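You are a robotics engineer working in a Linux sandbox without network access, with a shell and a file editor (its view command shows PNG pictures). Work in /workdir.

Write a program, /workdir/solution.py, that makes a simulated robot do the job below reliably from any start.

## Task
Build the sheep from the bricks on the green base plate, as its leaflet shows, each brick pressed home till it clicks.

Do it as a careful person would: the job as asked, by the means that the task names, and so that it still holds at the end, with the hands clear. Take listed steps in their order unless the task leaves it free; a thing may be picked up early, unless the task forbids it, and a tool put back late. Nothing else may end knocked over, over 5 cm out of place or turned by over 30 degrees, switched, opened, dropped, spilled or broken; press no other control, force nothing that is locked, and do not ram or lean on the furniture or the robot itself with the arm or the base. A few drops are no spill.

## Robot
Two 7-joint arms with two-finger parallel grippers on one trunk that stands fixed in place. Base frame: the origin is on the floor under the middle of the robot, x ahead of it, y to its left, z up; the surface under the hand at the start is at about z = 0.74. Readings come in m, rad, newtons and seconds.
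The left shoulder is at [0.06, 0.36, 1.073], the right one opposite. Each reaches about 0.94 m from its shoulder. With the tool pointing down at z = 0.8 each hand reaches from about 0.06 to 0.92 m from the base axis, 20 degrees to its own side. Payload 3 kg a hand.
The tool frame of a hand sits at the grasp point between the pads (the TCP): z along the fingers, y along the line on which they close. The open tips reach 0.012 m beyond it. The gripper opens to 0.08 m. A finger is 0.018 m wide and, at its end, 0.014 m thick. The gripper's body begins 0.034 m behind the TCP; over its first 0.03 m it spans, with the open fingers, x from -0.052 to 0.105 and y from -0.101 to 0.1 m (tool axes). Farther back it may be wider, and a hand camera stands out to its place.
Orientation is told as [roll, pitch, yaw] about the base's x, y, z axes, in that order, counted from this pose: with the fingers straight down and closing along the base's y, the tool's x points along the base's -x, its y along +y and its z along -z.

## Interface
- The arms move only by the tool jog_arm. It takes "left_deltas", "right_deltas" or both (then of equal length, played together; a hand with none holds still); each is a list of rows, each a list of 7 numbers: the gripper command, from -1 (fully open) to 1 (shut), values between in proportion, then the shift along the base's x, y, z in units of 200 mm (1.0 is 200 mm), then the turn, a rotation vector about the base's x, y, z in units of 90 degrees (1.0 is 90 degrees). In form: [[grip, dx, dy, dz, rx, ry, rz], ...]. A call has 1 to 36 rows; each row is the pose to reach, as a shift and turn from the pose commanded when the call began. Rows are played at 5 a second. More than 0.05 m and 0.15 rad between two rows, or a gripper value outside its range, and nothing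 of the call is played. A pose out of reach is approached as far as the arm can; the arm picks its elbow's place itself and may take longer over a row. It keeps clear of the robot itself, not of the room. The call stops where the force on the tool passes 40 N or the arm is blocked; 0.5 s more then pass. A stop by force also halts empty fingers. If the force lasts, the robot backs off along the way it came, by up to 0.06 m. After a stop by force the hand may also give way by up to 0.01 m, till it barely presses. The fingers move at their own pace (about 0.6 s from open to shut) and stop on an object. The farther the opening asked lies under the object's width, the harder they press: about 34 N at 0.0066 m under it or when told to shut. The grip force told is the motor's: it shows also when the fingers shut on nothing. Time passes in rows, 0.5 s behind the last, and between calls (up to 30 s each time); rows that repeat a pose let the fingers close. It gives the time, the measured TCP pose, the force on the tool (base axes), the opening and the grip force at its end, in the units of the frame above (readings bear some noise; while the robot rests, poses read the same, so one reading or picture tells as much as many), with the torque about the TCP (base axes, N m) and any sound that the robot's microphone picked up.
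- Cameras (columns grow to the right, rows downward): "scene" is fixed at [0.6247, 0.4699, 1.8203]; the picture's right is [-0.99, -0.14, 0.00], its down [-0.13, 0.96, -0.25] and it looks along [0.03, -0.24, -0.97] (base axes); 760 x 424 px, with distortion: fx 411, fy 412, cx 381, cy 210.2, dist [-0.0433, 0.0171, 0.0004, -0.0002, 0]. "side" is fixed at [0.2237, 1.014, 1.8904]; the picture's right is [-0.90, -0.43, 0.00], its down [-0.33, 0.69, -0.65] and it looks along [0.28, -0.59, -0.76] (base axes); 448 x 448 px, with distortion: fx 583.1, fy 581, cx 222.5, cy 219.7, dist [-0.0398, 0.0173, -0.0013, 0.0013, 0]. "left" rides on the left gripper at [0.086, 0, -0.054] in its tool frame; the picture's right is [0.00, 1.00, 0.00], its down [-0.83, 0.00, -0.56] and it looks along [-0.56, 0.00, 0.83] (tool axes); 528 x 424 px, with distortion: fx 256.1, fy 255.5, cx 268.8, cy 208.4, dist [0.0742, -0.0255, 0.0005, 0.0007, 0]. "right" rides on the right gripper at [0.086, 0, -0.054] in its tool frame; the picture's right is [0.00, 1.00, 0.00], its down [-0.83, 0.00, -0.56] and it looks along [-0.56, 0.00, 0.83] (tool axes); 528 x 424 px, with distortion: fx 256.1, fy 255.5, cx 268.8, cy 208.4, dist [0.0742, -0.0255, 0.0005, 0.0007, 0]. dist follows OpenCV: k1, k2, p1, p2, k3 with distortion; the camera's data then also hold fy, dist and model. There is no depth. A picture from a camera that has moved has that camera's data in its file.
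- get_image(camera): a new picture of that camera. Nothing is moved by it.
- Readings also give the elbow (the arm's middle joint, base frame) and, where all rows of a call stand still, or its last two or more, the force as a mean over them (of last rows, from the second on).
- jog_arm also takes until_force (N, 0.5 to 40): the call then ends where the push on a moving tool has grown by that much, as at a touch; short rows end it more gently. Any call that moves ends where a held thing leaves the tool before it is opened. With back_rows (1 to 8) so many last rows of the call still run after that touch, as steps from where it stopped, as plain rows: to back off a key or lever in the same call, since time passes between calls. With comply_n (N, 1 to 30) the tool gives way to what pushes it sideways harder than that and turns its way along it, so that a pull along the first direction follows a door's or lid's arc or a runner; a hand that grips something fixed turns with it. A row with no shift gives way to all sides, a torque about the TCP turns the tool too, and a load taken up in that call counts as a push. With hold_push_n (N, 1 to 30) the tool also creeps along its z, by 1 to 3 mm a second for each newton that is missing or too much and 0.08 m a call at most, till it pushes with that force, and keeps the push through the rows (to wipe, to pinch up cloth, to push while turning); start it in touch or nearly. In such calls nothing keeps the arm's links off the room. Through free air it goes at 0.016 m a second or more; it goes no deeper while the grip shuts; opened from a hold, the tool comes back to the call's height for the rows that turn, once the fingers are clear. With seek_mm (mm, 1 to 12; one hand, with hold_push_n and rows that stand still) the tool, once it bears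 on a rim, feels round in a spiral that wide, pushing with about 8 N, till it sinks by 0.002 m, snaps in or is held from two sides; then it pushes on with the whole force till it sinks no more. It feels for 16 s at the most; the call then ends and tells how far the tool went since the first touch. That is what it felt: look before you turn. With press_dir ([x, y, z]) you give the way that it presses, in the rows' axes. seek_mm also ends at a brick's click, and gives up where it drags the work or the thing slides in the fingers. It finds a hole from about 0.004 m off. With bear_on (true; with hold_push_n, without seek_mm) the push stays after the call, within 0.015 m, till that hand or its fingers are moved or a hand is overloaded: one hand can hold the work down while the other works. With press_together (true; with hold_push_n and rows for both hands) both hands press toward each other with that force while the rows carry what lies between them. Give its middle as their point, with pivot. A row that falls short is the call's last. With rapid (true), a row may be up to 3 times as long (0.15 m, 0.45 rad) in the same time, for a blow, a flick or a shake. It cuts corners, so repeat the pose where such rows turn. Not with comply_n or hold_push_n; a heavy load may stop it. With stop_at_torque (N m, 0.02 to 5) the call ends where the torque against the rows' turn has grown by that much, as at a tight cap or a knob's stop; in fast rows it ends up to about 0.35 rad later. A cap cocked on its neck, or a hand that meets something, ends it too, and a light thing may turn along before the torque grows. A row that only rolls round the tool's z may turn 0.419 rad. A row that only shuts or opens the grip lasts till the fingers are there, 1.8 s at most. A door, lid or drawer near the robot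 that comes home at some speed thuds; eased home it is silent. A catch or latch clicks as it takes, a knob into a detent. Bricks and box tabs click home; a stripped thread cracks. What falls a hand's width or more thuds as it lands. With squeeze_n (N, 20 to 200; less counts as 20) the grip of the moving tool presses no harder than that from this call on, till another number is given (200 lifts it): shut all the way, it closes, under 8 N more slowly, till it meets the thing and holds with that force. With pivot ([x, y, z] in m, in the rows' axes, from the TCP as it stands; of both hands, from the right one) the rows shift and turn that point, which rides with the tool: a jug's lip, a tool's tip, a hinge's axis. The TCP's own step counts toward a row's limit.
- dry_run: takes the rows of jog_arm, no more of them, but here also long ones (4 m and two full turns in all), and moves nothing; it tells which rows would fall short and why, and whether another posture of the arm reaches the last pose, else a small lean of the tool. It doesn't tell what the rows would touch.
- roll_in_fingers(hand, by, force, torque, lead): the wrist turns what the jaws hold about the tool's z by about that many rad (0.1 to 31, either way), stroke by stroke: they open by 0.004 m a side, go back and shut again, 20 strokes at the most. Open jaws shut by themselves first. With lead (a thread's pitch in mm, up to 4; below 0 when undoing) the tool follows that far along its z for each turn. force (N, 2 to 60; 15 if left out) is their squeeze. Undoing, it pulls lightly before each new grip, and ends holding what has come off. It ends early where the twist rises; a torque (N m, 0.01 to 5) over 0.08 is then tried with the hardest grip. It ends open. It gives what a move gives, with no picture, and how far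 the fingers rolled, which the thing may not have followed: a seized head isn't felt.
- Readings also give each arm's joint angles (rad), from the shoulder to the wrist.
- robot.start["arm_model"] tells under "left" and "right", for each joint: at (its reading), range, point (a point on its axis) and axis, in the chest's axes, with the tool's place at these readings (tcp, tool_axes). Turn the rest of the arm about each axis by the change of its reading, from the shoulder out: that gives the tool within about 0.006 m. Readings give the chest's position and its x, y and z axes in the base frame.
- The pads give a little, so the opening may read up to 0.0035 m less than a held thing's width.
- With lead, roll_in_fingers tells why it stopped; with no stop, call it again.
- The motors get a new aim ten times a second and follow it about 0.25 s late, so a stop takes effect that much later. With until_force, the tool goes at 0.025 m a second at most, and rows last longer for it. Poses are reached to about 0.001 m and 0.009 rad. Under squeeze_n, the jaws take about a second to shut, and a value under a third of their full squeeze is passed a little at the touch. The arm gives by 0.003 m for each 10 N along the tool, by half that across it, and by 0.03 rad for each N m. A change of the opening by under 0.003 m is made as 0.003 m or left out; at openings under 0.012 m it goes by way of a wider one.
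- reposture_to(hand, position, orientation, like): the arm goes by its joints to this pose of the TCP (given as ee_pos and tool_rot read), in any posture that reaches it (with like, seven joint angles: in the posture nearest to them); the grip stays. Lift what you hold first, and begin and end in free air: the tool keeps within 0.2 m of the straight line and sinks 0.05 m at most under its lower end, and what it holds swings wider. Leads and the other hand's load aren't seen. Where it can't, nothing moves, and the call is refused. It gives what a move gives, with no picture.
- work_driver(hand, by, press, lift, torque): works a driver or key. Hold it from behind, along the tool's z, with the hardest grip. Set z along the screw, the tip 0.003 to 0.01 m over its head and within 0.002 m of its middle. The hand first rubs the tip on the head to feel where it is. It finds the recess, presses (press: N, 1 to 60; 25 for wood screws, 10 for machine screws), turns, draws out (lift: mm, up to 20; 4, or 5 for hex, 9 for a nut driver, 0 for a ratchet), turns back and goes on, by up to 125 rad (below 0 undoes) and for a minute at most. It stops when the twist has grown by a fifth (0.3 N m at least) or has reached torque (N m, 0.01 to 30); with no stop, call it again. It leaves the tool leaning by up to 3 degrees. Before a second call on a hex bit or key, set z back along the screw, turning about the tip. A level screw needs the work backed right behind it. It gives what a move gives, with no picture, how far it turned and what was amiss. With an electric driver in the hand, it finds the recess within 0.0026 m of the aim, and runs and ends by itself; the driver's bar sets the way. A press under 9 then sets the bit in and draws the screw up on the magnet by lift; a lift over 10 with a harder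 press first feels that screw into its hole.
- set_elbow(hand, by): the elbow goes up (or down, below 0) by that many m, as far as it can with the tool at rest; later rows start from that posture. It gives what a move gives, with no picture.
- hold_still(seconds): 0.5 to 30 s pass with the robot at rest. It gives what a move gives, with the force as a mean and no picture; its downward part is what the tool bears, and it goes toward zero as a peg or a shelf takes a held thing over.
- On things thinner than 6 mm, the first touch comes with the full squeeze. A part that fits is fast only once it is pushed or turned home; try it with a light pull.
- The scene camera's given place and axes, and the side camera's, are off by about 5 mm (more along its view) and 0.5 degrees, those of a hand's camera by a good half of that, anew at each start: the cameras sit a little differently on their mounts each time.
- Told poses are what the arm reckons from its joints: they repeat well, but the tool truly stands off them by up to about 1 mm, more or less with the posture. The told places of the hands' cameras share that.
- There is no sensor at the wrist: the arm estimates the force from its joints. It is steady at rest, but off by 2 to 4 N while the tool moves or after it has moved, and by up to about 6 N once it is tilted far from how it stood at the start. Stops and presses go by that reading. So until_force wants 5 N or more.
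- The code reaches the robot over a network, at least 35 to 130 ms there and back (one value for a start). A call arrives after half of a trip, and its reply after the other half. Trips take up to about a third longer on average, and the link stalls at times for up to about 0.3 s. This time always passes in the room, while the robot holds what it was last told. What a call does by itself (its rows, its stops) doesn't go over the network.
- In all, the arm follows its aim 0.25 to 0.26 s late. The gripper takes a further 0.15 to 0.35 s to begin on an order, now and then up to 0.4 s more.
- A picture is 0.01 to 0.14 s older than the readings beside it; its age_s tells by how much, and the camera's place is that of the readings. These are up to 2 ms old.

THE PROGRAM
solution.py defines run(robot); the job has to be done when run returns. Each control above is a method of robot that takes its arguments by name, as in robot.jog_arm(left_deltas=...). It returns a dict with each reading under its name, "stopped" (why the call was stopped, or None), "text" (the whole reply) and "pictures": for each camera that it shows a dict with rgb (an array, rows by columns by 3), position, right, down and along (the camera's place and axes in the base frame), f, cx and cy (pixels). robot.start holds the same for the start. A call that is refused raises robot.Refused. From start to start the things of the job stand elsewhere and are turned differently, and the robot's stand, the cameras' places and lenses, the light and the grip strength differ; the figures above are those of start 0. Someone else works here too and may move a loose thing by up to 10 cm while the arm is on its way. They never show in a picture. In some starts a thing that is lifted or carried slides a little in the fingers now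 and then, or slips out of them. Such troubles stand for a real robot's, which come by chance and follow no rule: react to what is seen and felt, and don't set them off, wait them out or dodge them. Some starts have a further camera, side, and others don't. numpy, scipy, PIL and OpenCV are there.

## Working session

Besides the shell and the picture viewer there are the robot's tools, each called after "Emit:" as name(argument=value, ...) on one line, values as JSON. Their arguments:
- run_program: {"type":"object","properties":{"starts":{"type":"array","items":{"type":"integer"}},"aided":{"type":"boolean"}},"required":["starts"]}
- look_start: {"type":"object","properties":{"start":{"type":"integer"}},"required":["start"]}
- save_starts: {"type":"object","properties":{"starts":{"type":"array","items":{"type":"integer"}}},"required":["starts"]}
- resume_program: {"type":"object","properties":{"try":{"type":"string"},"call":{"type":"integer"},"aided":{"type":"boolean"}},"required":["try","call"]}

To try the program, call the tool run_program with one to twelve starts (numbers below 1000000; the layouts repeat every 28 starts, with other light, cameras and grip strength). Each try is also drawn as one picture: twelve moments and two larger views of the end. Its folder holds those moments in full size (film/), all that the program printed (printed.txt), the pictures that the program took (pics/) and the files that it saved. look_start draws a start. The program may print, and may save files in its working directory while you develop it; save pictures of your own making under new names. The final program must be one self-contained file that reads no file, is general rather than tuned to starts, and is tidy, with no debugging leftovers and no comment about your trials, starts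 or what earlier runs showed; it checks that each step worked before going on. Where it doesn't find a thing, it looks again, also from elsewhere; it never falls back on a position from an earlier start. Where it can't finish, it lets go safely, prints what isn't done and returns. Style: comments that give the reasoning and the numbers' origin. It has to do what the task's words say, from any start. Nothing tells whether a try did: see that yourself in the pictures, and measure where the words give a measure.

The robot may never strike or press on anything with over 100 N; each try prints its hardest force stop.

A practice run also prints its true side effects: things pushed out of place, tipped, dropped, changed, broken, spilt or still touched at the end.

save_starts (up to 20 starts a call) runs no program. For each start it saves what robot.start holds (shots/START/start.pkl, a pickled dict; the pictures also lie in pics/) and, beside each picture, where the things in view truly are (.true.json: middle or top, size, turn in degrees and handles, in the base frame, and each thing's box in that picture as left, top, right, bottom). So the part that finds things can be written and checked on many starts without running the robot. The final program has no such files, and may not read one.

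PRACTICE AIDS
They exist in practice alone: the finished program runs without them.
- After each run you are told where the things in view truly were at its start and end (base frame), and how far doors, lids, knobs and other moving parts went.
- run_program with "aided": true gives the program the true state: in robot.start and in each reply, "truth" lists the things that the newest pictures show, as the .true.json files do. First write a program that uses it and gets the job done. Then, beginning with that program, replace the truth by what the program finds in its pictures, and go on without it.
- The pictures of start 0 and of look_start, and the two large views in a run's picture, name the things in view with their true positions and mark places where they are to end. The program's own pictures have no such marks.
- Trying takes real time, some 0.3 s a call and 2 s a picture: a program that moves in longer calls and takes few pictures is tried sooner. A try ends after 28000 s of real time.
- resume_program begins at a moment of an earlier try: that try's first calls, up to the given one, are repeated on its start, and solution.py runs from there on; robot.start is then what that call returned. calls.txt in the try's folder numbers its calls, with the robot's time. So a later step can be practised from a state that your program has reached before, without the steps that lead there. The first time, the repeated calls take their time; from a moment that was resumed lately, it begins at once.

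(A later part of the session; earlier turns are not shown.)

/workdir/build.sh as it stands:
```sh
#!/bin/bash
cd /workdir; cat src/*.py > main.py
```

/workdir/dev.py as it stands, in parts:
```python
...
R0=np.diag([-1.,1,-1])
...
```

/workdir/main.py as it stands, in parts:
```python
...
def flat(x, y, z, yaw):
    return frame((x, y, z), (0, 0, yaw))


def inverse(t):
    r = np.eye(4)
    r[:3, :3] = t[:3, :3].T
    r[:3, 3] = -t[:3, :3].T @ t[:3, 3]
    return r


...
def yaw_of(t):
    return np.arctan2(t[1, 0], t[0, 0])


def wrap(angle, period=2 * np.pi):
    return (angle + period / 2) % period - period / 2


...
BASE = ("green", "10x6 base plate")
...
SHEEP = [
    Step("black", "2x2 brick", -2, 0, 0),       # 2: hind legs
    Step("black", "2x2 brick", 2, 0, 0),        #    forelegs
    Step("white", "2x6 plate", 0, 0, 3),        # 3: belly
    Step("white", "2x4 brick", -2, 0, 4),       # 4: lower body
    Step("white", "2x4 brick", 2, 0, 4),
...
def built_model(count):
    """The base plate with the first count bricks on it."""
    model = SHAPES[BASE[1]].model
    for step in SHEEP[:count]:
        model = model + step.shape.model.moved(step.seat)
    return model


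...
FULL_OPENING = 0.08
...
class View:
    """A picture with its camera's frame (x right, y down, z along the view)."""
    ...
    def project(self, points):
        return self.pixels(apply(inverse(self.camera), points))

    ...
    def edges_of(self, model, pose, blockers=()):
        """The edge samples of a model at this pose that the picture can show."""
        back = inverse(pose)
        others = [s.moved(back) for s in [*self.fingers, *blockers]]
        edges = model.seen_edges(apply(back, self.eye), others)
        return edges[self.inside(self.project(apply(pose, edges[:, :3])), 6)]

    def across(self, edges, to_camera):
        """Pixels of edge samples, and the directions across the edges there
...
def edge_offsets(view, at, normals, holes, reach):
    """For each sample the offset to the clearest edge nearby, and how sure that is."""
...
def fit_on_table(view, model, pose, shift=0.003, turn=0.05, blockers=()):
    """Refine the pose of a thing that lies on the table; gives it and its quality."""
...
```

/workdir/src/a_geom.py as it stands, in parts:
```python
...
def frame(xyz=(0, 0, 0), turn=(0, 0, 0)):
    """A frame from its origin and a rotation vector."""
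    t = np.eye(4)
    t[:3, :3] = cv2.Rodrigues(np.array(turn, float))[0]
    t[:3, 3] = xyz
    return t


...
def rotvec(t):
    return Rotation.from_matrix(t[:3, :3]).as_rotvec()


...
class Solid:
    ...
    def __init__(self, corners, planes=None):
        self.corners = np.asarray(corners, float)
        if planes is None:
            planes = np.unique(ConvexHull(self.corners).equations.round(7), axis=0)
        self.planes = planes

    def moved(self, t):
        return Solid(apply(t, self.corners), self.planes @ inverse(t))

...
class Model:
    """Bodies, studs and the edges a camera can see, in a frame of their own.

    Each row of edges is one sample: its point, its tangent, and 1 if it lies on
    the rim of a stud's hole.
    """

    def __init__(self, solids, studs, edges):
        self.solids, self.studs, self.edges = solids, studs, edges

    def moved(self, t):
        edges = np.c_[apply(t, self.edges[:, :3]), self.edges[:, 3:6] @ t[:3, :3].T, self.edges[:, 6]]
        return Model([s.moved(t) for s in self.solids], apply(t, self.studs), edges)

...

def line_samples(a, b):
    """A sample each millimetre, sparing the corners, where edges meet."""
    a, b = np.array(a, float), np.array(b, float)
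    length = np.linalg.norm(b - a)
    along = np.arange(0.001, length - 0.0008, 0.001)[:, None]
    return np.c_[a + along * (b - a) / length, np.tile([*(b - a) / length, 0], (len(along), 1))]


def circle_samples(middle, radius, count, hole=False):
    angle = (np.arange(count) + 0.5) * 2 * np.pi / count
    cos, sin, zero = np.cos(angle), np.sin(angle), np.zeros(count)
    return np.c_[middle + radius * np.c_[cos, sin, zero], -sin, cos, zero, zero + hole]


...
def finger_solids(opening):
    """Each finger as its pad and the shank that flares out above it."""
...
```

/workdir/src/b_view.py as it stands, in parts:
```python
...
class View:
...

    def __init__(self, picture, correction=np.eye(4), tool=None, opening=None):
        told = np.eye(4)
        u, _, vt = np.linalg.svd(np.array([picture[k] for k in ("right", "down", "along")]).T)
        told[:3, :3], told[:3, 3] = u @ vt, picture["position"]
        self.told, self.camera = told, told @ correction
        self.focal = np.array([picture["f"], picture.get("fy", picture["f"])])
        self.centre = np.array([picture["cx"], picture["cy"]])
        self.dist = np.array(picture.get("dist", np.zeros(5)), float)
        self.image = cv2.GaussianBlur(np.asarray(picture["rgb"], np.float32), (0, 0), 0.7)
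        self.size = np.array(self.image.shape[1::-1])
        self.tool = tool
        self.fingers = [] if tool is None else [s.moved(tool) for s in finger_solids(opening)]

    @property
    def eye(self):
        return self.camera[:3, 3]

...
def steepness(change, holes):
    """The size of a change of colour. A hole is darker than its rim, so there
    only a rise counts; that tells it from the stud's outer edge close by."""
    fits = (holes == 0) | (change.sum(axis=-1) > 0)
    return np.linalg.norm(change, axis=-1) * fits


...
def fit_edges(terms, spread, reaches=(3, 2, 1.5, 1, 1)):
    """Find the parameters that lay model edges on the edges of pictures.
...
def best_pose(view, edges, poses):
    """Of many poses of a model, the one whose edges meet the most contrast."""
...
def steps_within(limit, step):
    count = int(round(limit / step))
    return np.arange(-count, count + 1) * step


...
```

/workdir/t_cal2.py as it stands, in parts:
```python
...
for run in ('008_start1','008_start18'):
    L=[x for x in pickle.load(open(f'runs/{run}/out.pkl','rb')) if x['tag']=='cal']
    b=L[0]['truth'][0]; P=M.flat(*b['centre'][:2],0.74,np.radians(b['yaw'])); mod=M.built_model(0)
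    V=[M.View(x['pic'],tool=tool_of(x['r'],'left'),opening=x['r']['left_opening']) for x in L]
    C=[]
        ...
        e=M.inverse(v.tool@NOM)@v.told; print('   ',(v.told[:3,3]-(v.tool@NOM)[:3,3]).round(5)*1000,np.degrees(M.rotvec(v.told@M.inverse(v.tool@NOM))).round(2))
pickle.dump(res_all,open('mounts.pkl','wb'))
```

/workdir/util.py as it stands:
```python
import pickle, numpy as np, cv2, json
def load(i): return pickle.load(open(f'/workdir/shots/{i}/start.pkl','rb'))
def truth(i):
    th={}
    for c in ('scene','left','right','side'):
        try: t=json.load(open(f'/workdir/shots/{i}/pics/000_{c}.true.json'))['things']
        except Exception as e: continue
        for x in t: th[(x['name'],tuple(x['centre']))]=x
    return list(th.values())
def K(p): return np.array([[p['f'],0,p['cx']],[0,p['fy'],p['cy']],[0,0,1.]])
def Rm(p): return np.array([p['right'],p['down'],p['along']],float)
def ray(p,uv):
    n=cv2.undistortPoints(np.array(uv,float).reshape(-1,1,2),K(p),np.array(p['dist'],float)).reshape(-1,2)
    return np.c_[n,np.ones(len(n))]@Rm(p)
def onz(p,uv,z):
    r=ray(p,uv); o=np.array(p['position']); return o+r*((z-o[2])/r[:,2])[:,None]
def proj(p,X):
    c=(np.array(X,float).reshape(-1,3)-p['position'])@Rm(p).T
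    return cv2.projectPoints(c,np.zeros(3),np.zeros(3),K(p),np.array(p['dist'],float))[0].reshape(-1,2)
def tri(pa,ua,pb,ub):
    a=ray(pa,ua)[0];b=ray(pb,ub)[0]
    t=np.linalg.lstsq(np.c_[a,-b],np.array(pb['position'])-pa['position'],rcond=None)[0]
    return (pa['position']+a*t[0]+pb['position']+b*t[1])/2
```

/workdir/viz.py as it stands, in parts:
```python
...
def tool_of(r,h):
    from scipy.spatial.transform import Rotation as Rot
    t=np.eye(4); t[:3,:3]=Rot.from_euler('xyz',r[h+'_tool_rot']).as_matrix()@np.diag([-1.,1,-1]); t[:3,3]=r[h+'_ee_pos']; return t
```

```bash
cd /workdir
cat > t_fing.py <<'E'
import pickle,numpy as np, main as M, cv2
from viz import *
from util import *
from scipy.optimize import least_squares
np.set_printoptions(suppress=True,linewidth=160)
mounts=pickle.load(open('mounts.pkl','rb'))
def lines(w,g):
    b1,b2,zt,ze,hx=g; out=[]
    def seg(a,b,n):
        a,b=np.array(a),np.array(b); t=(b-a)/np.linalg.norm(b-a); return np.c_[a+np.linspace(.12,.88,n)[:,None]*(b-a),np.tile([*t,0],(n,1))]
    for s in (-1,1):
        y1=s*(w/2+b1); y2=s*(w/2+b2); y0=s*(w/2+0.002); y3=s*(w/2+0.013)
        out+=[seg((-hx,y1,zt),(hx,y1,zt),12),seg((hx,y2,zt),(hx,y2,ze),12),seg((hx,y0,ze),(hx,y3,ze),8),seg((-hx,y0,zt),(-hx,y1,zt),5)]
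    return np.vstack(out)
g0=np.array([0.008,0.0095,-0.0062,0.0088,0.0088])
for run in mounts:
    L=[x for x in pickle.load(open(f'runs/{run}/out.pkl','rb'))]
    V=[]
    for x in L:
        v=M.View(x['pic']); v.camera=mounts[run]; v.w=round(x['r']['left_opening'],2); V.append(v)
    g=g0.copy()
    for it in range(3):
        obs=[]
        for v in V:
            e=lines(v.w,g); at,n=v.across(e,M.inverse(v.camera)); off,sure=M.edge_offsets(v,at,n,e[:,6],2); obs.append((at+n*off[:,None],n,sure))
        def res(g): return np.concatenate([((v.project(lines(v.w,g)[:,:3])-a)*n).sum(1)*s for v,(a,n,s) in zip(V,obs)])
        s=least_squares(res,g,loss='cauchy',f_scale=0.4,x_scale=1e-3); g=s.x
    print(run,(g*1000).round(2),np.median(np.abs(res(g))))
E
python3 t_fing.py
```

```text
008_start1 [ 8.27  9.69 -6.12  9.54  8.43] 0.21734242022299508
008_start18 [ 9.1   9.01 -5.83  8.22  9.67] 0.2693772587164336
```

```bash
cd /workdir && python3 - <<'E'
s=open('src/a_geom.py').read()
s=s.replace('''    Each row of edges is one sample: its point, its tangent, and 1 if it lies on
    the rim of a stud's hole.
''','''    Each row of edges is one sample: its point, its tangent, and 1 if the edge is
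    known to be darker on its inner side, as the rim of a stud's hole is.
''')
s=s.replace('''def line_samples(a, b):
    """A sample each millimetre, sparing the corners, where edges meet."""
    a, b = np.array(a, float), np.array(b, float)
    length = np.linalg.norm(b - a)
    along = np.arange(0.001, length - 0.0008, 0.001)[:, None]
    return np.c_[a + along * (b - a) / length, np.tile([*(b - a) / length, 0], (len(along), 1))]


def circle_samples(middle, radius, count, hole=False):
    angle = (np.arange(count) + 0.5) * 2 * np.pi / count
    cos, sin, zero = np.cos(angle), np.sin(angle), np.zeros(count)
    return np.c_[middle + radius * np.c_[cos, sin, zero], -sin, cos, zero, zero + hole]
''','''def line_samples(a, b, dark=False):
    """A sample each millimetre, sparing the corners, where edges meet."""
    a, b = np.array(a, float), np.array(b, float)
    length = np.linalg.norm(b - a)
    along = np.arange(0.001, length - 0.0008, 0.001)[:, None]
    way = (b - a) / length
    return np.c_[a + along * way, np.tile([*way, dark], (len(along), 1))]


def circle_samples(middle, radius, count, dark=False):
    angle = (np.arange(count) + 0.5) * 2 * np.pi / count
    cos, sin, zero = np.cos(angle), np.sin(angle), np.zeros(count)
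    return np.c_[middle + radius * np.c_[cos, sin, zero], -sin, cos, zero, zero + dark]
''')
s+='''

def pad_edges(opening):
    """The outline of the dark rubber pads as the hand's camera sees it, run round
    anticlockwise. The sizes are measured on the gripper."""
    half, top, end = 0.009, -0.006, 0.0089
    edges = []
    for side in (-1, 1):
        inner, back, side_back = side * (opening / 2 + np.array([0.002, 0.0085, 0.0094]))
        for a, b in (((half, inner, end), (half, side_back, end)),
                     ((half, side_back, end), (half, side_back, top)),
                     ((half, back, top), (-half, back, top)),
                     ((-half, back, top), (-half, inner, top))):
            edges.append(line_samples(*(a, b)[::-side], dark=True))
    return np.vstack(edges)
'''
open('src/a_geom.py','w').write(s)
s=open('src/b_view.py').read()
s=s.replace('''    def __init__(self, picture, correction=np.eye(4), tool=None, opening=None):
        told = np.eye(4)
        u, _, vt = np.linalg.svd(np.array([picture[k] for k in ("right", "down", "along")]).T)
        told[:3, :3], told[:3, 3] = u @ vt, picture["position"]
        self.told, self.camera = told, told @ correction
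''','''    def __init__(self, picture, tool, mount, opening):
        self.tool, self.camera = tool, tool @ mount
        self.fingers = [solid.moved(tool) for solid in finger_solids(opening)]
''').replace('''        self.tool = tool
        self.fingers = [] if tool is None else [s.moved(tool) for s in finger_solids(opening)]
''','')
s=s.replace('holes','dark').replace('''A hole is darker than its rim, so there
    only a rise counts; that tells it from the stud's outer edge close by."""''','''Where the inner side is known to be dark,
    only a rise counts; that tells a hole's rim from the stud's outer edge."""''')
s+='''

def told_camera(picture):
    u, _, vt = np.linalg.svd(np.array([picture[k] for k in ("right", "down", "along")]).T)
    camera = np.eye(4)
    camera[:3, :3], camera[:3, 3] = u @ vt, picture["position"]
    return camera


def fit_mount(view, opening):
    """Where the camera truly sits on the hand, from where it sees the pads.

    Its told place is off by some 3 mm and 0.3 degrees. The pads fix it best right
    between the jaws, which is where it matters. Gives the mount and its quality.
    """
    edges, grid = pad_edges(opening), steps_within(0.008, 0.0008)
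    shifts = np.tile(np.eye(4), (len(grid) ** 3, 1, 1))
    shifts[:, :3, 3] = list(itertools.product(grid, grid, grid))
    seen = inverse(view.camera) @ best_pose(view, edges, view.tool @ shifts)
    x, quality = fit_edges([(view, edges, lambda x: frame(x[:3], x[3:]) @ seen)],
                           [0.003] * 3 + [0.003] * 3, (2, 1.5, 1, 1))
    return inverse(frame(x[:3], x[3:]) @ seen), quality
'''
open('src/b_view.py','w').write(s)
E
./build.sh; cat > t_fing.py <<'E'
import pickle,numpy as np, main as M, cv2, time
from viz import *
from util import *
np.set_printoptions(suppress=True,linewidth=160)
mounts=pickle.load(open('mounts.pkl','rb'))
for run in mounts:
    L=[x for x in pickle.load(open(f'runs/{run}/out.pkl','rb'))]
    for x in L[:7]:
        T=tool_of(x['r'],'left'); v=M.View(x['pic'],T,M.inverse(T)@M.told_camera(x['pic']),0.08)
        m,q=M.fit_mount(v,0.08); e=m@M.inverse(mounts[run]); print(run,round(q,2),(e[:3,3]*1000).round(2),np.degrees(M.rotvec(e)).round(2))
E=[];t=time.time()
for i in range(32):
    s=load(i)
    for h in ('left','right'):
        T=tool_of(s,h); m0=M.inverse(T)@M.told_camera(s['pictures'][h]); v=M.View(s['pictures'][h],T,m0,0.08)
        m,q=M.fit_mount(v,0.08); e=m@M.inverse(m0); E.append([q,*e[:3,3]*1000,*np.degrees(M.rotvec(e)),s[h+'_opening'],*s[h+'_tool_rot']])
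E=np.array(E); print(time.time()-t); print(E.mean(0).round(2),E.std(0).round(2),E.min(0).round(2),E.max(0).round(2),sep='\n'); print(np.sort(E[:,0])[:8].round(2))
E
python3 t_fing.py
```

```text
008_start1 0.94 [ 0.01 -0.05 -0.12] [0.08 0.14 0.  ]
008_start1 0.93 [ 0.02 -0.04 -0.12] [0.09 0.13 0.05]
008_start1 0.92 [ 0.03 -0.03 -0.11] [0.11 0.12 0.03]
008_start1 0.94 [-0.02 -0.06 -0.08] [ 0.04  0.08 -0.01]
008_start1 0.9 [ 0.02 -0.08 -0.12] [ 0.06  0.11 -0.06]
008_start1 0.93 [ 0.   -0.04 -0.13] [0.12 0.15 0.03]
008_start1 0.9 [ 0.04 -0.04 -0.11] [0.11 0.08 0.1 ]
008_start18 0.92 [-0.16 -0.15  0.34] [-0.02 -0.3  -0.04]
008_start18 0.86 [-0.18 -0.13  0.36] [ 0.03 -0.28 -0.01]
008_start18 0.93 [-0.18 -0.15  0.35] [-0.   -0.25 -0.06]
008_start18 0.88 [-0.19 -0.07  0.41] [ 0.09 -0.3   0.05]
008_start18 0.94 [-0.18 -0.16  0.35] [-0.01 -0.29 -0.1 ]
008_start18 0.93 [-0.19 -0.15  0.35] [ 0.02 -0.27 -0.03]
008_start18 0.84 [-0.15 -0.16  0.36] [ 0.   -0.34 -0.02]
4.730736017227173
[ 0.9   0.24 -0.02 -0.7  -0.02 -0.01  0.    0.08 -0.    0.    0.  ]
[0.04 2.74 1.87 2.97 0.13 0.01 0.08 0.   0.   0.   0.  ]
[ 0.78 -5.37 -5.22 -7.73 -0.33 -0.03 -0.15  0.08 -0.   -0.   -0.  ]
[0.96 6.79 4.09 4.01 0.26 0.03 0.18 0.08 0.   0.   0.  ]
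[0.78 0.81 0.82 0.83 0.84 0.85 0.85 0.86]
```

```bash
cd /workdir && sed -i 's/steps_within(0.008, 0.0008)/steps_within(0.011, 0.0008)/' src/b_view.py && cat > src/c_hand.py <<'E'


# ----------------------------------------------------------------------------
# Moving a hand. Its pose is (x, y, z, yaw, tilt): the jaws always stay level,
# and a tilt above 0 swings the camera up, so that it looks more steeply down.
# ----------------------------------------------------------------------------

TABLE = 0.74
UP = np.array([0, 0, 1.0, 0, 0])


def tool_frame(pose):
    return flat(*pose[:4]) @ frame(turn=(0, pose[4], 0)) @ np.diag([-1.0, 1, -1, 1])


def pose_of(tool):
    yaw = np.arctan2(-tool[0, 1], tool[1, 1])
    forward = tool[0, 2] * np.cos(yaw) + tool[1, 2] * np.sin(yaw)
    return np.array([*tool[:3, 3], yaw, np.arctan2(-forward, -tool[2, 2])])


def between(start, goal, stride, swing):
    """Poses along a straight line, at most stride and swing apart, without its start."""
    way = goal - start
    count = np.ceil(max(np.linalg.norm(way[:3]) / stride, np.linalg.norm(way[3:]) / swing, 1))
    return start + way * np.arange(1, count + 1)[:, None] / count


class Hand:
    """One arm with its gripper and camera."""

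    def __init__(self, robot, side):
        self.robot, self.side = robot, side
        model = robot.start["arm_model"][side]
        self.shoulder = np.add(model["point"][0], robot.start["chest position"])
        # The last joint turns 164 degrees either way from this yaw (counted from
        # the direction in which the arm points).
        self.middle_yaw = np.mean(model["range"][6])
        self.note(robot.start)
        self.aim, self.asked_opening = self.tool, self.opening
        self.mount = inverse(self.tool) @ told_camera(robot.start["pictures"][side])

    def note(self, reply):
        turn = Rotation.from_euler("xyz", reply[f"{self.side}_tool_rot"]).as_rotvec()
        self.tool = frame(reply[f"{self.side}_ee_pos"], turn) @ tool_frame(np.zeros(5))
        self.pose = self.unwound(pose_of(self.tool))
        self.opening = reply[f"{self.side}_opening"]
        self.push = reply[f"{self.side}_contact_force"][2]
        self.reply = reply

    def twist(self, pose):
        """How far the wrist stands from the middle of its range."""
        x, y = pose[:2] - self.shoulder[:2]
        return wrap(pose[3] - np.arctan2(y, x) - self.middle_yaw)

    def unwound(self, pose):
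        """The same pose with its yaw counted as the wrist must turn to get there."""
        x, y = pose[:2] - self.shoulder[:2]
        return np.array([*pose[:3], np.arctan2(y, x) + self.middle_yaw + self.twist(pose), pose[4]])

    def rows(self, poses):
        """Rows for these poses, in the interface's units: 0.2 m and 90 degrees."""
        grip, rows = float(np.clip(1 - 2 * self.asked_opening / FULL_OPENING, -1, 1)), []
        for pose in poses:
            turn = rotvec(tool_frame(pose) @ inverse(self.aim))
            rows.append([grip, *(pose[:3] - self.aim[:3, 3]) / 0.2, *turn / (np.pi / 2)])
        return {f"{self.side}_deltas": rows}

    def play(self, poses, **options):
        """Run one call; tells whether it got to its end."""
        reply = self.robot.jog_arm(**self.rows(poses), **options)
        self.note(reply)
        whole = not reply["stopped"] and not any("out of reach" in key for key in reply)
        self.aim = tool_frame(poses[-1]) if whole else self.tool
        return whole

    @property
    def aimed(self):
        return self.unwound(pose_of(self.aim))

    def move(self, goal, stride=0.04, **options):
        """Go straight to a pose and come to rest there; tells whether it arrived."""
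        poses = between(self.aimed, self.unwound(goal), stride, 0.12)
        # 14 rows turn by 96 degrees at most, so their rotation vectors never wrap.
        for first in range(0, len(poses), 14):
            part = poses[first:first + 14]
            if not self.play([*part, part[-1]], **options):
                return False
        return True

    def set_opening(self, opening):
        self.asked_opening = opening
        self.play([self.aimed] * 4)

    def look(self):
        picture = self.robot.get_image(camera=self.side)["pictures"][self.side]
        return View(picture, self.tool, self.mount, self.opening)
E
cat > harness.py <<'E'


# ======== dev harness (never in the final file) ========
import pickle, time, traceback
np.set_printoptions(suppress=True, linewidth=200, precision=4)
LOG = None
def log(*a):
    print(*a, file=LOG, flush=True)
class Spy:
    def __init__(s, robot):
        s.robot, s.start, s.Refused, s.calls = robot, robot.start, robot.Refused, []
        s.truth = robot.start.get('truth'); s.npic = 0
    def __getattr__(s, name):
        def call(**kw):
            r = getattr(s.robot, name)(**kw)
            if r.get('truth') is not None and name == 'get_image': s.truth = r['truth']
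            if name == 'get_image':
                s.npic += 1
                pickle.dump(dict(pic=r['pictures'][kw['camera']], truth=r.get('truth'), **getattr(s, 'meta', {})), open(f'v{s.npic:03d}.pkl', 'wb'))
            return r
        return call
_look = Hand.look
def look(s):
    s.robot.meta = dict(tool=s.tool, mount=s.mount, opening=s.opening, side=s.side)
    return _look(s)
Hand.look = look
NAMES={'two-by-two brick':'2x2 brick','two-by-three brick':'2x3 brick','two-by-four brick':'2x4 brick','one-by-two brick':'1x2 brick','two-by-two sloped brick':'slope','round brick':'round brick','two-by-two building plate':'2x2 plate','two-by-four building plate':'2x4 plate','two-by-six building plate':'2x6 plate','one-by-four building plate':'1x4 plate','base plate':'10x6 base plate'}
def kind_of(n):
    c,r=n.split(' ',1); return (c,NAMES.get(r))
E
cat > exp1.py <<'E'
def mm(v): return (np.array(v)*1000).round(2)
def st(h,tag):
    r=h.reply; e=h.tool@inverse(h.aim)
    log(f'{tag:8s}',r['stopped'] and r['stopped'][:30],r.get('heard'),'meas-aim',mm(h.tool[:3,3]-h.aim[:3,3]),mm(rotvec(e)),'F',r['left_contact_force'],'T',r['left_ft_torque'],'o',h.opening)
def fit6(v,model,pose,spread,blockers=(),reaches=(3,2,1.5,1,1)):
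    back=inverse(v.camera)@pose
    x,q=fit_edges([(v,v.edges_of(model,pose,blockers),lambda x:back@frame(x[:3],x[3:]))],spread,reaches)
    return pose@frame(x[:3],x[3:]),q,x
def run(robot):
    global LOG; LOG=open('log.txt','w')
    robot=Spy(robot); L=Hand(robot,'left'); R=Hand(robot,'right')
    R.move(np.array([0.4,-0.45,1.05,0,0]))
    L.mount,q=fit_mount(L.look(),0.08); log('mount',q)
    T=[(kind_of(t['name']),flat(*t['centre'][:2],TABLE,np.radians(t['yaw']))) for t in robot.start['truth']]
    plate=[p for k,p in T if k==BASE][0]
    if abs(wrap(yaw_of(plate)+np.pi/2))>np.pi/2: plate=plate@flat(0,0,0,np.pi)
    L.move(np.array([*plate[:2,3],0.86,0,0.2])); plate,q=fit_on_table(L.look(),built_model(0),plate); log('plate',q)
    for n,step in enumerate(SHEEP[:14]):
        log('=====',n,step.name)
        sh=step.shape
        i=min((i for i,(k,p) in enumerate(T) if k==step.kind),key=lambda i:np.linalg.norm(T[i][1][:2,3]-L.shoulder[:2])); P=T.pop(i)[1]
        high=TABLE+0.07+built_model(n).edges[:,2].max()
        cross=abs(yaw_of(step.seat)-np.pi/2)<0.1
        h=0.0129 if sh.height<0.01 else 0.0195
        best=None
        for sym in np.arange(0,2*np.pi-0.1,sh.period):
            for g in (0,np.pi):
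                G=tool_frame([0.0,(0.003 if n==13 else 0),h,g+cross*np.pi/2,0]); Ps=P@flat(0,0,0,sym)
                c=max(abs(L.twist(pose_of(Ps@G))),abs(L.twist(pose_of(plate@step.seat@G))))
                if best is None or c<best[0]: best=c,Ps,G
        _,P,G=best; w=2*sh.half[0 if cross else 1]
        L.asked_opening=0.08
        L.move(np.r_[L.aimed[:2],high,L.aimed[3:]]); g=pose_of(P@G); L.move(np.r_[g[:2],high,g[3:]]); L.move(g+0.05*UP); st(L,'hover')
        v=L.look(); P,q=fit_on_table(v,sh.model,P); log('hover fit',round(q,2))
        L.asked_opening=min(0.08,w+0.012); g=pose_of(P@G); L.move(g+0.02*UP); L.move(g,until_force=10); st(L,'down')
        v=L.look(); P2,q=fit_on_table(v,sh.model,P); log('down fit',round(q,2),mm((inverse(P)@P2)[:3,3]),mm(rotvec(inverse(P)@P2)))
        L.set_opening(0); st(L,'closed'); 
        held=inverse(L.tool)@P2; held[1,3]=0; held[:3,:3]=inverse(G)[:3,:3]
        L.move(g+0.03*UP); v=L.look(); S=[.002,.002,.0005,.02,.02,.02]
        b,q,x=fit6(v,sh.model,v.tool@held,S); log('held',round(q,2),mm(x)); b,q,x=fit6(v,sh.model,v.tool@held,[.005]*3+[.1]*3); log('held free',round(q,2),mm(x))
        L.move(np.r_[g[:2],high,g[3:]]); s=pose_of(plate@step.seat@inverse(held)); s[4]=0; L.move(np.r_[s[:2],high,s[3:]]); 
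        up=0.012 if n in(0,1,2,3,5,8,10,11) else 0.014 if sh.height<0.01 else 0.028
        L.move(s+up*UP); mod=built_model(n)
        for it in range(2):
            st(L,'above'); v=L.look()
            b,q,x=fit6(v,sh.model,v.tool@held,S); log('held',round(q,2),mm(x))
            blk=[sh.hull.moved(b)]
            plate,q=fit_on_table(v,mod,plate,0.003,0.02,blk); p6,q6,x=fit6(v,mod,plate,[.002,.002,.001,.006,.006,.02],blk); log('plate',round(q,2),round(q6,2),mm(x),mm(plate[:2,3]))
            rel=inverse(p6@step.seat)@b; log('rel',mm(rel[:3,3]),mm(rotvec(rel)))
            d=(p6@step.seat)[:3,:3]@np.r_[-rel[:2,3],0]; dy=-yaw_of(rel)
            if it==0: L.move(L.aimed+[d[0],d[1],0,dy,0])
        top=L.aimed+[d[0],d[1],0,dy,0]; zseat=L.pose[2]-rel[2,3]; log('zseat vs plan',mm(zseat-s[2]))
        ax=(plate@step.seat)[:3,:3]
        offs={0:[(3,0),(2,0),(1.5,0),(1,0),(0,-2),(0,-1.5),(0,-1)],2:[(-2,0),(-1,0),(0,1.5)]}.get(n,[])
        for ox,oy in offs:
            o=np.r_[ax@[ox*1e-3,oy*1e-3,0],0,0]; L.move(top+o); t=top+o; t[2]=zseat+0.0015; L.move(t,stride=0.003); log('off',ox,oy,'height',mm(L.pose[2]-zseat)); st(L,'try'); L.move(top+o)
            v=L.look(); p7,q,x=fit6(v,mod,p6,[.002,.002,.001,.006,.006,.02],blk); log('plate moved',mm(x)); top[:3]+=(p7@step.seat)[:3,3]-(p6@step.seat)[:3,3]; top[3]+=x[5]; p6=p7
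        L.move(top)
        if up>0.013:
            o=np.r_[plate[:3,:3]@[0.001,0,0],0,0]; L.move(top+o); t=top.copy(); t[2]=zseat+0.0056; L.move(t+o,stride=0.005); st(L,'beside'); L.move(t); st(L,'in line')
        for dz in (3,1,-1,-3,-5,-7,-9,-11,-13,-15,-17):
            t=top.copy(); t[2]=zseat+dz*1e-3; ok=L.move(t,stride=0.003); st(L,f'{dz} h={mm(L.pose[2]-zseat)}')
            if L.reply.get('heard') or L.push>33 or not ok: break
        t[2]=L.pose[2]+0.0005; L.move(t); st(L,'ease'); L.set_opening(w+0.006); L.move(t+0.04*UP); v=L.look()
        plate2,q=fit_on_table(v,built_model(n+1),plate,0.003,0.02); log('after',round(q,2),mm((inverse(plate)@plate2)[:3,3]),[ (t['centre'],t['tilt']) for t in robot.truth if kind_of(t['name'])==step.kind]); plate=plate2
E
./build.sh; cat main.py harness.py exp1.py > solution.py
```

```text
(no output)
```

Emit:
run_program(starts=[15], aided=true)

```text
start 15: the program ran to its end; ended at 519 s after 475 calls; force stops 0; side effects: none; picture: runs/009_start15/film.png
truly, at the start (base frame, m): green base plate middle [0.582, 0.243, 0.745], turned 90.0 degrees; black two-by-two brick middle [0.576, 0.474, 0.752], turned 158.0 degrees; black two-by-two brick middle [0.501, 0.276, 0.752], turned -159.0 degrees; white two-by-six building plate middle [0.714, 0.379, 0.745], turned 102.0 degrees; white two-by-four brick middle [0.499, 0.442, 0.752], turned -119.0 degrees; white two-by-four brick middle [0.497, 0.528, 0.752], turned 164.0 degrees; white two-by-four brick middle [0.613, 0.088, 0.752], turned -163.0 degrees; white two-by-two sloped brick middle [0.479, 0.346, 0.752], turned -60.0 degrees; white two-by-two brick middle [0.502, -0.082, 0.752], turned 100.0 degrees; white two-by-four building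 plate middle [0.653, 0.628, 0.745], turned 45.0 degrees; red two-by-two building plate middle [0.661, 0.008, 0.745], turned 17.0 degrees; black two-by-three brick middle [0.749, 0.189, 0.752], turned 6.0 degrees; black one-by-four building plate middle [0.658, 0.496, 0.745], turned -68.0 degrees; black two-by-two sloped brick middle [0.53, 0.109, 0.752], turned -169.0 degrees; white one-by-two brick middle [0.69, 0.202, 0.752], turned 137.0 degrees; yellow round brick middle [0.451, 0.201, 0.752], turned -50.0 degrees
truly, at the end (base frame, m): green base plate middle [0.58, 0.246, 0.745], turned 89.0 degrees; black two-by-two brick middle [0.579, 0.214, 0.758], turned 89.0 degrees; black two-by-two brick middle [0.58, 0.278, 0.758], turned 179.0 degrees; white two-by-six building plate middle [0.58, 0.246, 0.771], turned 89.0 degrees; white two-by-four brick middle [0.58, 0.278, 0.784], turned -91.0 degrees; white two-by-four brick middle [0.579, 0.214, 0.784], turned 89.0 degrees; white two-by-four brick middle [0.58, 0.246, 0.803], turned 89.0 degrees; white two-by-two sloped brick middle [0.581, 0.294, 0.803], turned 89.0 degrees; white two-by-two brick middle [0.579, 0.198, 0.803], turned 89.0 degrees; white two-by-four building plate middle [0.58, 0.245, 0.816], turned -91.0 degrees; red two-by-two building plate middle [0.579, 0.197, 0.816], turned -1.0 degrees; black two-by-three brick middle [0.749, 0.19, 0.752], turned 6.0 degrees; black one-by-four building plate middle [0.579, 0.205, 0.823], turned 179.0 degrees; black two-by-two sloped brick middle [0.579, 0.179, 0.83], turned -91.0 degrees; white one-by-two brick middle [0.579, 0.207, 0.838], turned 180.0 degrees; yellow round brick middle [0.451, 0.201, 0.752], turned -50.0 degrees
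```

```bash
cd /workdir && sed -n 1,125p runs/009_start15/log.txt | cut -c1-170
```

```text
mount 0.9577285805639599
plate 0.7683771748684092
===== 0 black 2x2 brick
hover    None None meas-aim [ 0.2 -0.7 -0.6] [ 2.44  2.01 -0.72] F [0.7, -0.8, 0.1] T [0.11, 0.1, -0.02] o 0.08
hover fit 0.74
down     stopped in row 2 (left hand):  None meas-aim [0. 0. 0.] [0. 0. 0.] F [0.3, 0.8, -1.7] T [-0.04, -0.08, -0.03] o 0.044
down fit 0.78 [0.17 0.11 0.  ] [0.   0.   2.75]
closed   None None meas-aim [0. 0. 0.] [-0.36  0.93  0.  ] F [0.2, 0.5, -1.6] T [-0.01, -0.11, -0.05] o 0.0308
held 0.85 [ 0.18 -0.05 -0.08 -0.69  0.52 -3.85]
held free 0.85 [ 0.19 -0.08 -0.09 -1.71  0.58 -5.33]
above    None None meas-aim [ 0.41 -0.3   0.2 ] [-0.01  3.    2.1 ] F [-1.3, 0.8, 0.7] T [-0.02, -0.13, -0.04] o 0.0308
held 0.68 [ 0.31 -0.09 -0.14 -0.44 -0.99 -4.65]
plate 0.67 0.74 [-0.16 -0.    0.31  0.35 -1.51 -0.34] [582.77 242.38]
rel [ 0.92 -0.35 11.8 ] [-3.79  0.5   0.41]
above    None None meas-aim [-0.25 -0.52 -0.1 ] [-0.01  3.    2.51] F [-0.7, 0.9, 0.5] T [-0.03, -0.07, -0.04] o 0.0308
held 0.69 [ 0.33 -0.07 -0.17  1.13 -0.4  -3.52]
plate 0.71 0.74 [-0.13 -0.    0.17  0.77 -1.38  0.24] [582.75 242.08]
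rel [-0.09 -0.62 11.61] [-2.63  0.98  1.99]
zseat vs plan 0.29
off 3 0 height 3.71
try      None None meas-aim [0.53 0.07 2.21] [4.   2.01 4.5 ] F [-1.9, 1.3, 6.2] T [0.11, -0.13, -0.07] o 0.0308
plate moved [ 0.23  0.44  0.09  0.12  0.24 -0.65]
off 2 0 height 2.61
try      None None meas-aim [0.07 0.2  1.11] [-0.    3.    5.15] F [-0.4, -0.2, 2.6] T [0.26, -0.12, 0.08] o 0.0308
plate moved [-1.15  0.47  1.09  0.84 -6.25  0.74]
off 1.5 0 height 2.51
try      None None meas-aim [0.63 0.22 1.01] [2.   3.   4.41] F [0.5, 0.9, 3.5] T [0.19, 0.01, -0.02] o 0.0308
plate moved [-0.71  0.15  0.98 -1.14 -6.96 -1.73]
off 1 0 height 2.41
try      None None meas-aim [0.51 0.16 0.91] [-0.    3.    6.13] F [1.0, 0.6, 0.8] T [0.14, 0.07, -0.01] o 0.0308
plate moved [ 0.91 -0.02  0.   -1.85  4.72  2.02]
off 0 -2 height 2.21
try      None None meas-aim [-0.01  0.29  0.71] [-0.    2.    2.11] F [0.4, 0.3, 1.5] T [0.05, 0.04, -0.01] o 0.0308
plate moved [-0.15 -0.38  0.32 -1.07  2.63  0.35]
off 0 -1.5 height 2.51
try      None None meas-aim [ 0.27 -0.34  1.01] [2.   2.   1.76] F [0.2, 0.3, 2.6] T [0.24, 0.06, -0.1] o 0.0308
plate moved [0.11 0.19 0.55 4.1  2.03 2.85]
off 0 -1 height 2.31
try      None None meas-aim [ 0.1  -0.12  0.81] [-0.    2.   -1.09] F [-0.5, -2.2, 1.8] T [0.31, -0.06, 0.0] o 0.0308
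plate moved [ 0.29 -0.04  0.62  0.09 -4.39 -0.1 ]
3 h=3.31 None None meas-aim [-0.07 -0.16  0.31] [-0.    2.   -0.99] F [-0.1, -0.8, 0.1] T [0.27, -0.12, -0.09] o 0.0308
1 h=2.21 None None meas-aim [ 0.03 -0.16  1.21] [-0.    2.   -0.99] F [0.1, -0.3, 3.2] T [0.17, -0.07, -0.08] o 0.0308
-1 h=2.21 None None meas-aim [ 0.03 -0.16  3.21] [-0.    2.   -0.99] F [-1.9, 0.2, 8.7] T [0.14, -0.04, -0.1] o 0.0308
-3 h=0.61 None None meas-aim [ 0.03 -0.26  3.61] [ 2.    2.   -0.99] F [-2.0, 0.8, 9.5] T [0.14, -0.03, -0.12] o 0.0308
-5 h=-0.59 None click meas-aim [ 0.13 -0.26  4.41] [ 2.    2.   -0.99] F [-2.4, 1.1, 10.9] T [0.18, 0.01, -0.08] o 0.0308
ease     None None meas-aim [ 0.03 -0.36 -0.4 ] [ 2.    2.   -0.99] F [0.0, -0.6, 1.3] T [0.23, -0.08, -0.11] o 0.0308
after 0.72 [-2.13  1.26  0.  ] [([0.576, 0.474, 0.752], 0), ([0.584, 0.276, 0.758], 0)]
===== 1 black 2x2 brick
hover    None None meas-aim [ 0.   0.1 -0.2] [-3.35 -2.96 -0.03] F [1.1, 0.1, -0.4] T [0.07, -0.01, -0.02] o 0.08
hover fit 0.79
down     None None meas-aim [-0.05 -0.01  0.2 ] [-3.7  -3.92  1.49] F [0.3, 0.0, 1.7] T [0.15, 0.09, 0.06] o 0.044
down fit 0.76 [ 0.37 -0.09  0.  ] [0.   0.   1.85]
closed   None None meas-aim [-0.05 -0.01  0.1 ] [-2.96 -2.06  1.49] F [0.4, 0.1, 1.7] T [0.15, 0.13, 0.03] o 0.0308
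held 0.74 [ 0.07  0.   -0.14  2.89 11.26  0.01]
held free 0.74 [ 0.07  0.02 -0.16  3.63 12.22  0.61]
above    None None meas-aim [ 0.16 -0.56 -0.4 ] [2.   2.   2.98] F [0.5, -0.7, -1.1] T [0.23, 0.09, 0.07] o 0.0308
held 0.68 [ 0.24 -0.09 -0.15 -0.34 -6.15 -2.57]
plate 0.7 0.74 [-0.08  0.01  0.17 -1.13  0.47  0.03] [584.1  244.16]
rel [ 0.78 -0.13 11.3 ] [-1.21 -4.62 -0.76]
above    None None meas-aim [-0.06 -0.14 -0.2 ] [1.99 2.01 2.22] F [0.5, -0.9, -1.1] T [0.17, 0.09, 0.03] o 0.0308
held 0.67 [ 0.3  -0.08 -0.18  0.1  -6.18 -3.43]
plate 0.63 0.74 [-0.15  0.02  0.3  -0.75  0.23 -0.2 ] [584.13 244.23]
rel [-0.22 -0.22 11.32] [-1.14 -4.41 -1.18]
zseat vs plan 0.48
3 h=3.52 None None meas-aim [-0.18 -0.52  0.52] [1.99 2.01 1.05] F [0.2, -1.8, 1.1] T [0.22, 0.07, 0.14] o 0.0308
1 h=3.52 None None meas-aim [-0.18 -0.42  2.52] [-0.    1.   -0.95] F [-2.2, -0.5, 6.9] T [0.18, 0.1, 0.1] o 0.0308
-1 h=3.52 None None meas-aim [-0.08 -0.42  4.52] [-2.    1.   -0.96] F [-3.0, -0.1, 9.5] T [0.11, 0.11, 0.1] o 0.0308
-3 h=3.42 None None meas-aim [ 0.12 -0.42  6.42] [-3.    1.99 -0.96] F [-4.1, 0.3, 14.3] T [0.08, 0.16, 0.07] o 0.0308
-5 h=3.72 None None meas-aim [ 0.62 -0.42  8.72] [-3.   -0.   -2.95] F [-5.2, 0.8, 19.0] T [0.04, 0.21, 0.04] o 0.0308
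-7 h=3.62 None None meas-aim [ 1.02 -0.52 10.62] [-3.   -0.   -2.95] F [-6.7, 1.5, 24.0] T [0.09, 0.2, 0.05] o 0.0308
-9 h=3.52 None None meas-aim [ 1.12 -0.62 12.52] [-3.   -2.01 -0.95] F [-6.0, 0.4, 28.2] T [0.12, 0.24, 0.07] o 0.0308
-11 h=3.32 None None meas-aim [ 1.22 -0.82 14.32] [-1.   -2.   -0.95] F [-7.5, 1.2, 32.8] T [0.15, 0.26, 0.11] o 0.0308
-13 h=3.32 None None meas-aim [ 1.32 -0.82 16.32] [ 0.01 -4.   -0.95] F [-9.2, 1.6, 37.7] T [0.2, 0.29, 0.09] o 0.0308
ease     None None meas-aim [-0.08  0.28 -0.3 ] [1.99 2.01 1.05] F [-0.2, -1.1, 0.8] T [0.25, 0.0, 0.05] o 0.0308
after 0.67 [0.15 0.33 0.  ] [([0.586, 0.213, 0.763], 5), ([0.585, 0.276, 0.758], 0)]
===== 2 white 2x6 plate
hover    None None meas-aim [ 0.3 -0.4 -0. ] [-0.41  1.96 -1.64] F [0.6, -0.3, 0.8] T [0.15, 0.11, -0.01] o 0.08
hover fit 0.9
down     None None meas-aim [ 0.16 -0.41 -0.3 ] [ 0.    0.   -2.99] F [0.0, -0.7, 0.6] T [0.24, 0.0, -0.11] o 0.044
down fit 0.84 [-0.08 -0.35  0.  ] [0.   0.   0.17]
closed   None None meas-aim [ 0.16 -0.31 -0.3 ] [ 0.    0.   -2.99] F [0.0, -0.5, 0.6] T [0.22, 0.01, -0.06] o 0.0308
held 0.73 [ 0.25 -0.08 -0.17 -2.28 -2.34  2.53]
held free 0.73 [ 0.26 -0.09 -0.18 -2.44 -2.46  2.49]
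above    None None meas-aim [-0.26 -0.47 -0.2 ] [0.   0.   4.77] F [-1.3, -0.8, -0.4] T [0.16, -0.16, 0.16] o 0.0308
held 0.81 [ 0.01 -0.05 -0.05 -0.81 -2.83  2.81]
plate 0.71 0.72 [ 0.03  0.    0.04  0.08 -1.95  0.12] [584.55 244.24]
rel [ 0.69 -0.4  11.71] [-0.88 -0.88  7.92]
above    None None meas-aim [ 0.24 -0.46 -0.1 ] [0.  0.  4.7] F [-1.4, -0.9, -0.7] T [0.23, -0.22, 0.1] o 0.0308
held 0.81 [ 0.01 -0.05 -0.05 -0.   -2.79  2.92]
plate 0.72 0.74 [-0.02 -0.01  0.14  1.32 -1.12  0.04] [584.6  243.75]
rel [-0.5   0.51 11.71] [-1.32 -1.68 -0.18]
zseat vs plan 0.19
off -2 0 height 6.01
try      None None meas-aim [ 1.15 -0.06  4.51] [-7.01 -1.95  2.52] F [-3.1, 1.9, 10.7] T [-0.16, 0.04, 0.0] o 0.0308
plate moved [-0.26  0.06  0.06 -0.81 -0.5   0.24]
off -1 0 height 6.01
try      None None meas-aim [ 0.77 -0.33  4.51] [-7.01 -1.95  0.28] F [-2.4, 0.6, 8.1] T [-0.02, -0.02, -0.04] o 0.0308
plate moved [ 0.41  0.57 -0.01  1.18  0.39  0.75]
off 0 1.5 height 4.91
try      None None meas-aim [0.13 0.08 3.41] [-1.01 -1.99 -0.48] F [-1.5, -0.3, 5.9] T [0.23, 0.06, -0.05] o 0.0308
plate moved [  0.27   0.61   0.43  -2.19 -10.9   -0.91]
3 h=4.51 None None meas-aim [ 0.47 -0.02  1.51] [-0.01 -2.    2.43] F [-1.7, -0.9, 1.9] T [0.18, -0.04, 0.05] o 0.0308
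1 h=4.51 None None meas-aim [ 0.87 -0.02  3.51] [-0.01 -2.    2.43] F [-3.1, -0.7, 5.8] T [0.18, 0.0, 0.05] o 0.0308
-1 h=4.51 None None meas-aim [ 0.87 -0.12  5.51] [-0.01 -2.    2.43] F [-3.0, 0.2, 10.1] T [0.16, 0.03, 0.06] o 0.0308
-3 h=4.41 None None meas-aim [ 0.97 -0.12  7.41] [-0.01 -2.    2.43] F [-4.5, 0.7, 14.9] T [0.19, 0.07, 0.06] o 0.0308
-5 h=4.51 None None meas-aim [ 1.17 -0.22  9.51] [ 4.99 -2.03  3.43] F [-5.2, 1.3, 19.0] T [0.38, 0.12, 0.13] o 0.0308
-7 h=4.01 None None meas-aim [ 1.77 -0.62 11.01] [ 4.99 -2.03  3.43] F [-5.5, 1.7, 23.1] T [0.39, 0.13, 0.18] o 0.0308
-9 h=3.91 None None meas-aim [ 1.77 -0.62 12.91] [ 4.98 -3.03  3.43] F [-4.5, 0.6, 26.0] T [0.37, 0.17, 0.15] o 0.0308
-11 h=3.71 None None meas-aim [ 1.97 -0.72 14.71] [ 5.99 -3.03  6.43] F [-6.2, 1.3, 31.1] T [0.36, 0.14, 0.18] o 0.0308
-13 h=2.71 None None meas-aim [ 2.17 -0.82 15.71] [  4.95 -10.03   4.41] F [-7.8, 0.9, 34.4] T [0.33, 0.04, 0.2] o 0.031
ease     None None meas-aim [-0.03 -0.12 -0.1 ] [ 2.99 -2.02  0.43] F [-0.6, -1.1, -0.6] T [0.35, -0.08, 0.06] o 0.031
after 0.57 [-0.8  -0.83  0.  ] [([0.586, 0.245, 0.775], 2)]
===== 3 white 2x4 brick
hover    None None meas-aim [-0.2 -0.8  0.5] [ 1.75 -0.97 -0.06] F [-0.6, 0.8, 0.2] T [-0.01, -0.07, 0.02] o 0.0797
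hover fit 0.88
down     None None meas-aim [-0.03 -0.01  0.  ] [ 1.75 -0.97 -0.63] F [0.2, -1.2, 0.3] T [0.28, 0.05, 0.08] o 0.0437
down fit 0.77 [-0.22  0.07  0.  ] [0.   0.   0.82]
closed   None None meas-aim [-0.03 -0.01  0.  ] [ 1.75 -0.97 -0.63] F [0.3, -1.4, 0.4] T [0.28, 0.06, 0.06] o 0.0308
held 0.74 [ 0.14  0.01  0.03  1.74 -1.11  4.48]
held free 0.74 [ 0.14  0.02  0.03  2.18 -1.13  4.72]
above    None None meas-aim [-0.14 -0.04 -0.  ] [ 1.99 -2.01 -1.96] F [0.2, 0.2, 0.0] T [0.17, 0.02, -0.15] o 0.0308
held 0.76 [ 0.12 -0.09  0.06 -2.21 -1.65  0.55]
plate 0.75 0.77 [-0.07  0.01  0.27  2.09 -1.36  0.45] [583.91 244.64]
rel [ 0.34 -0.21 11.84] [-2.29  1.71 -2.99]
above    None None meas-aim [-0.35 -0.38 -0.1 ] [ 2.   -0.    4.05] F [-0.3, 0.1, -0.2] T [0.15, -0.05, -0.15] o 0.0308
```

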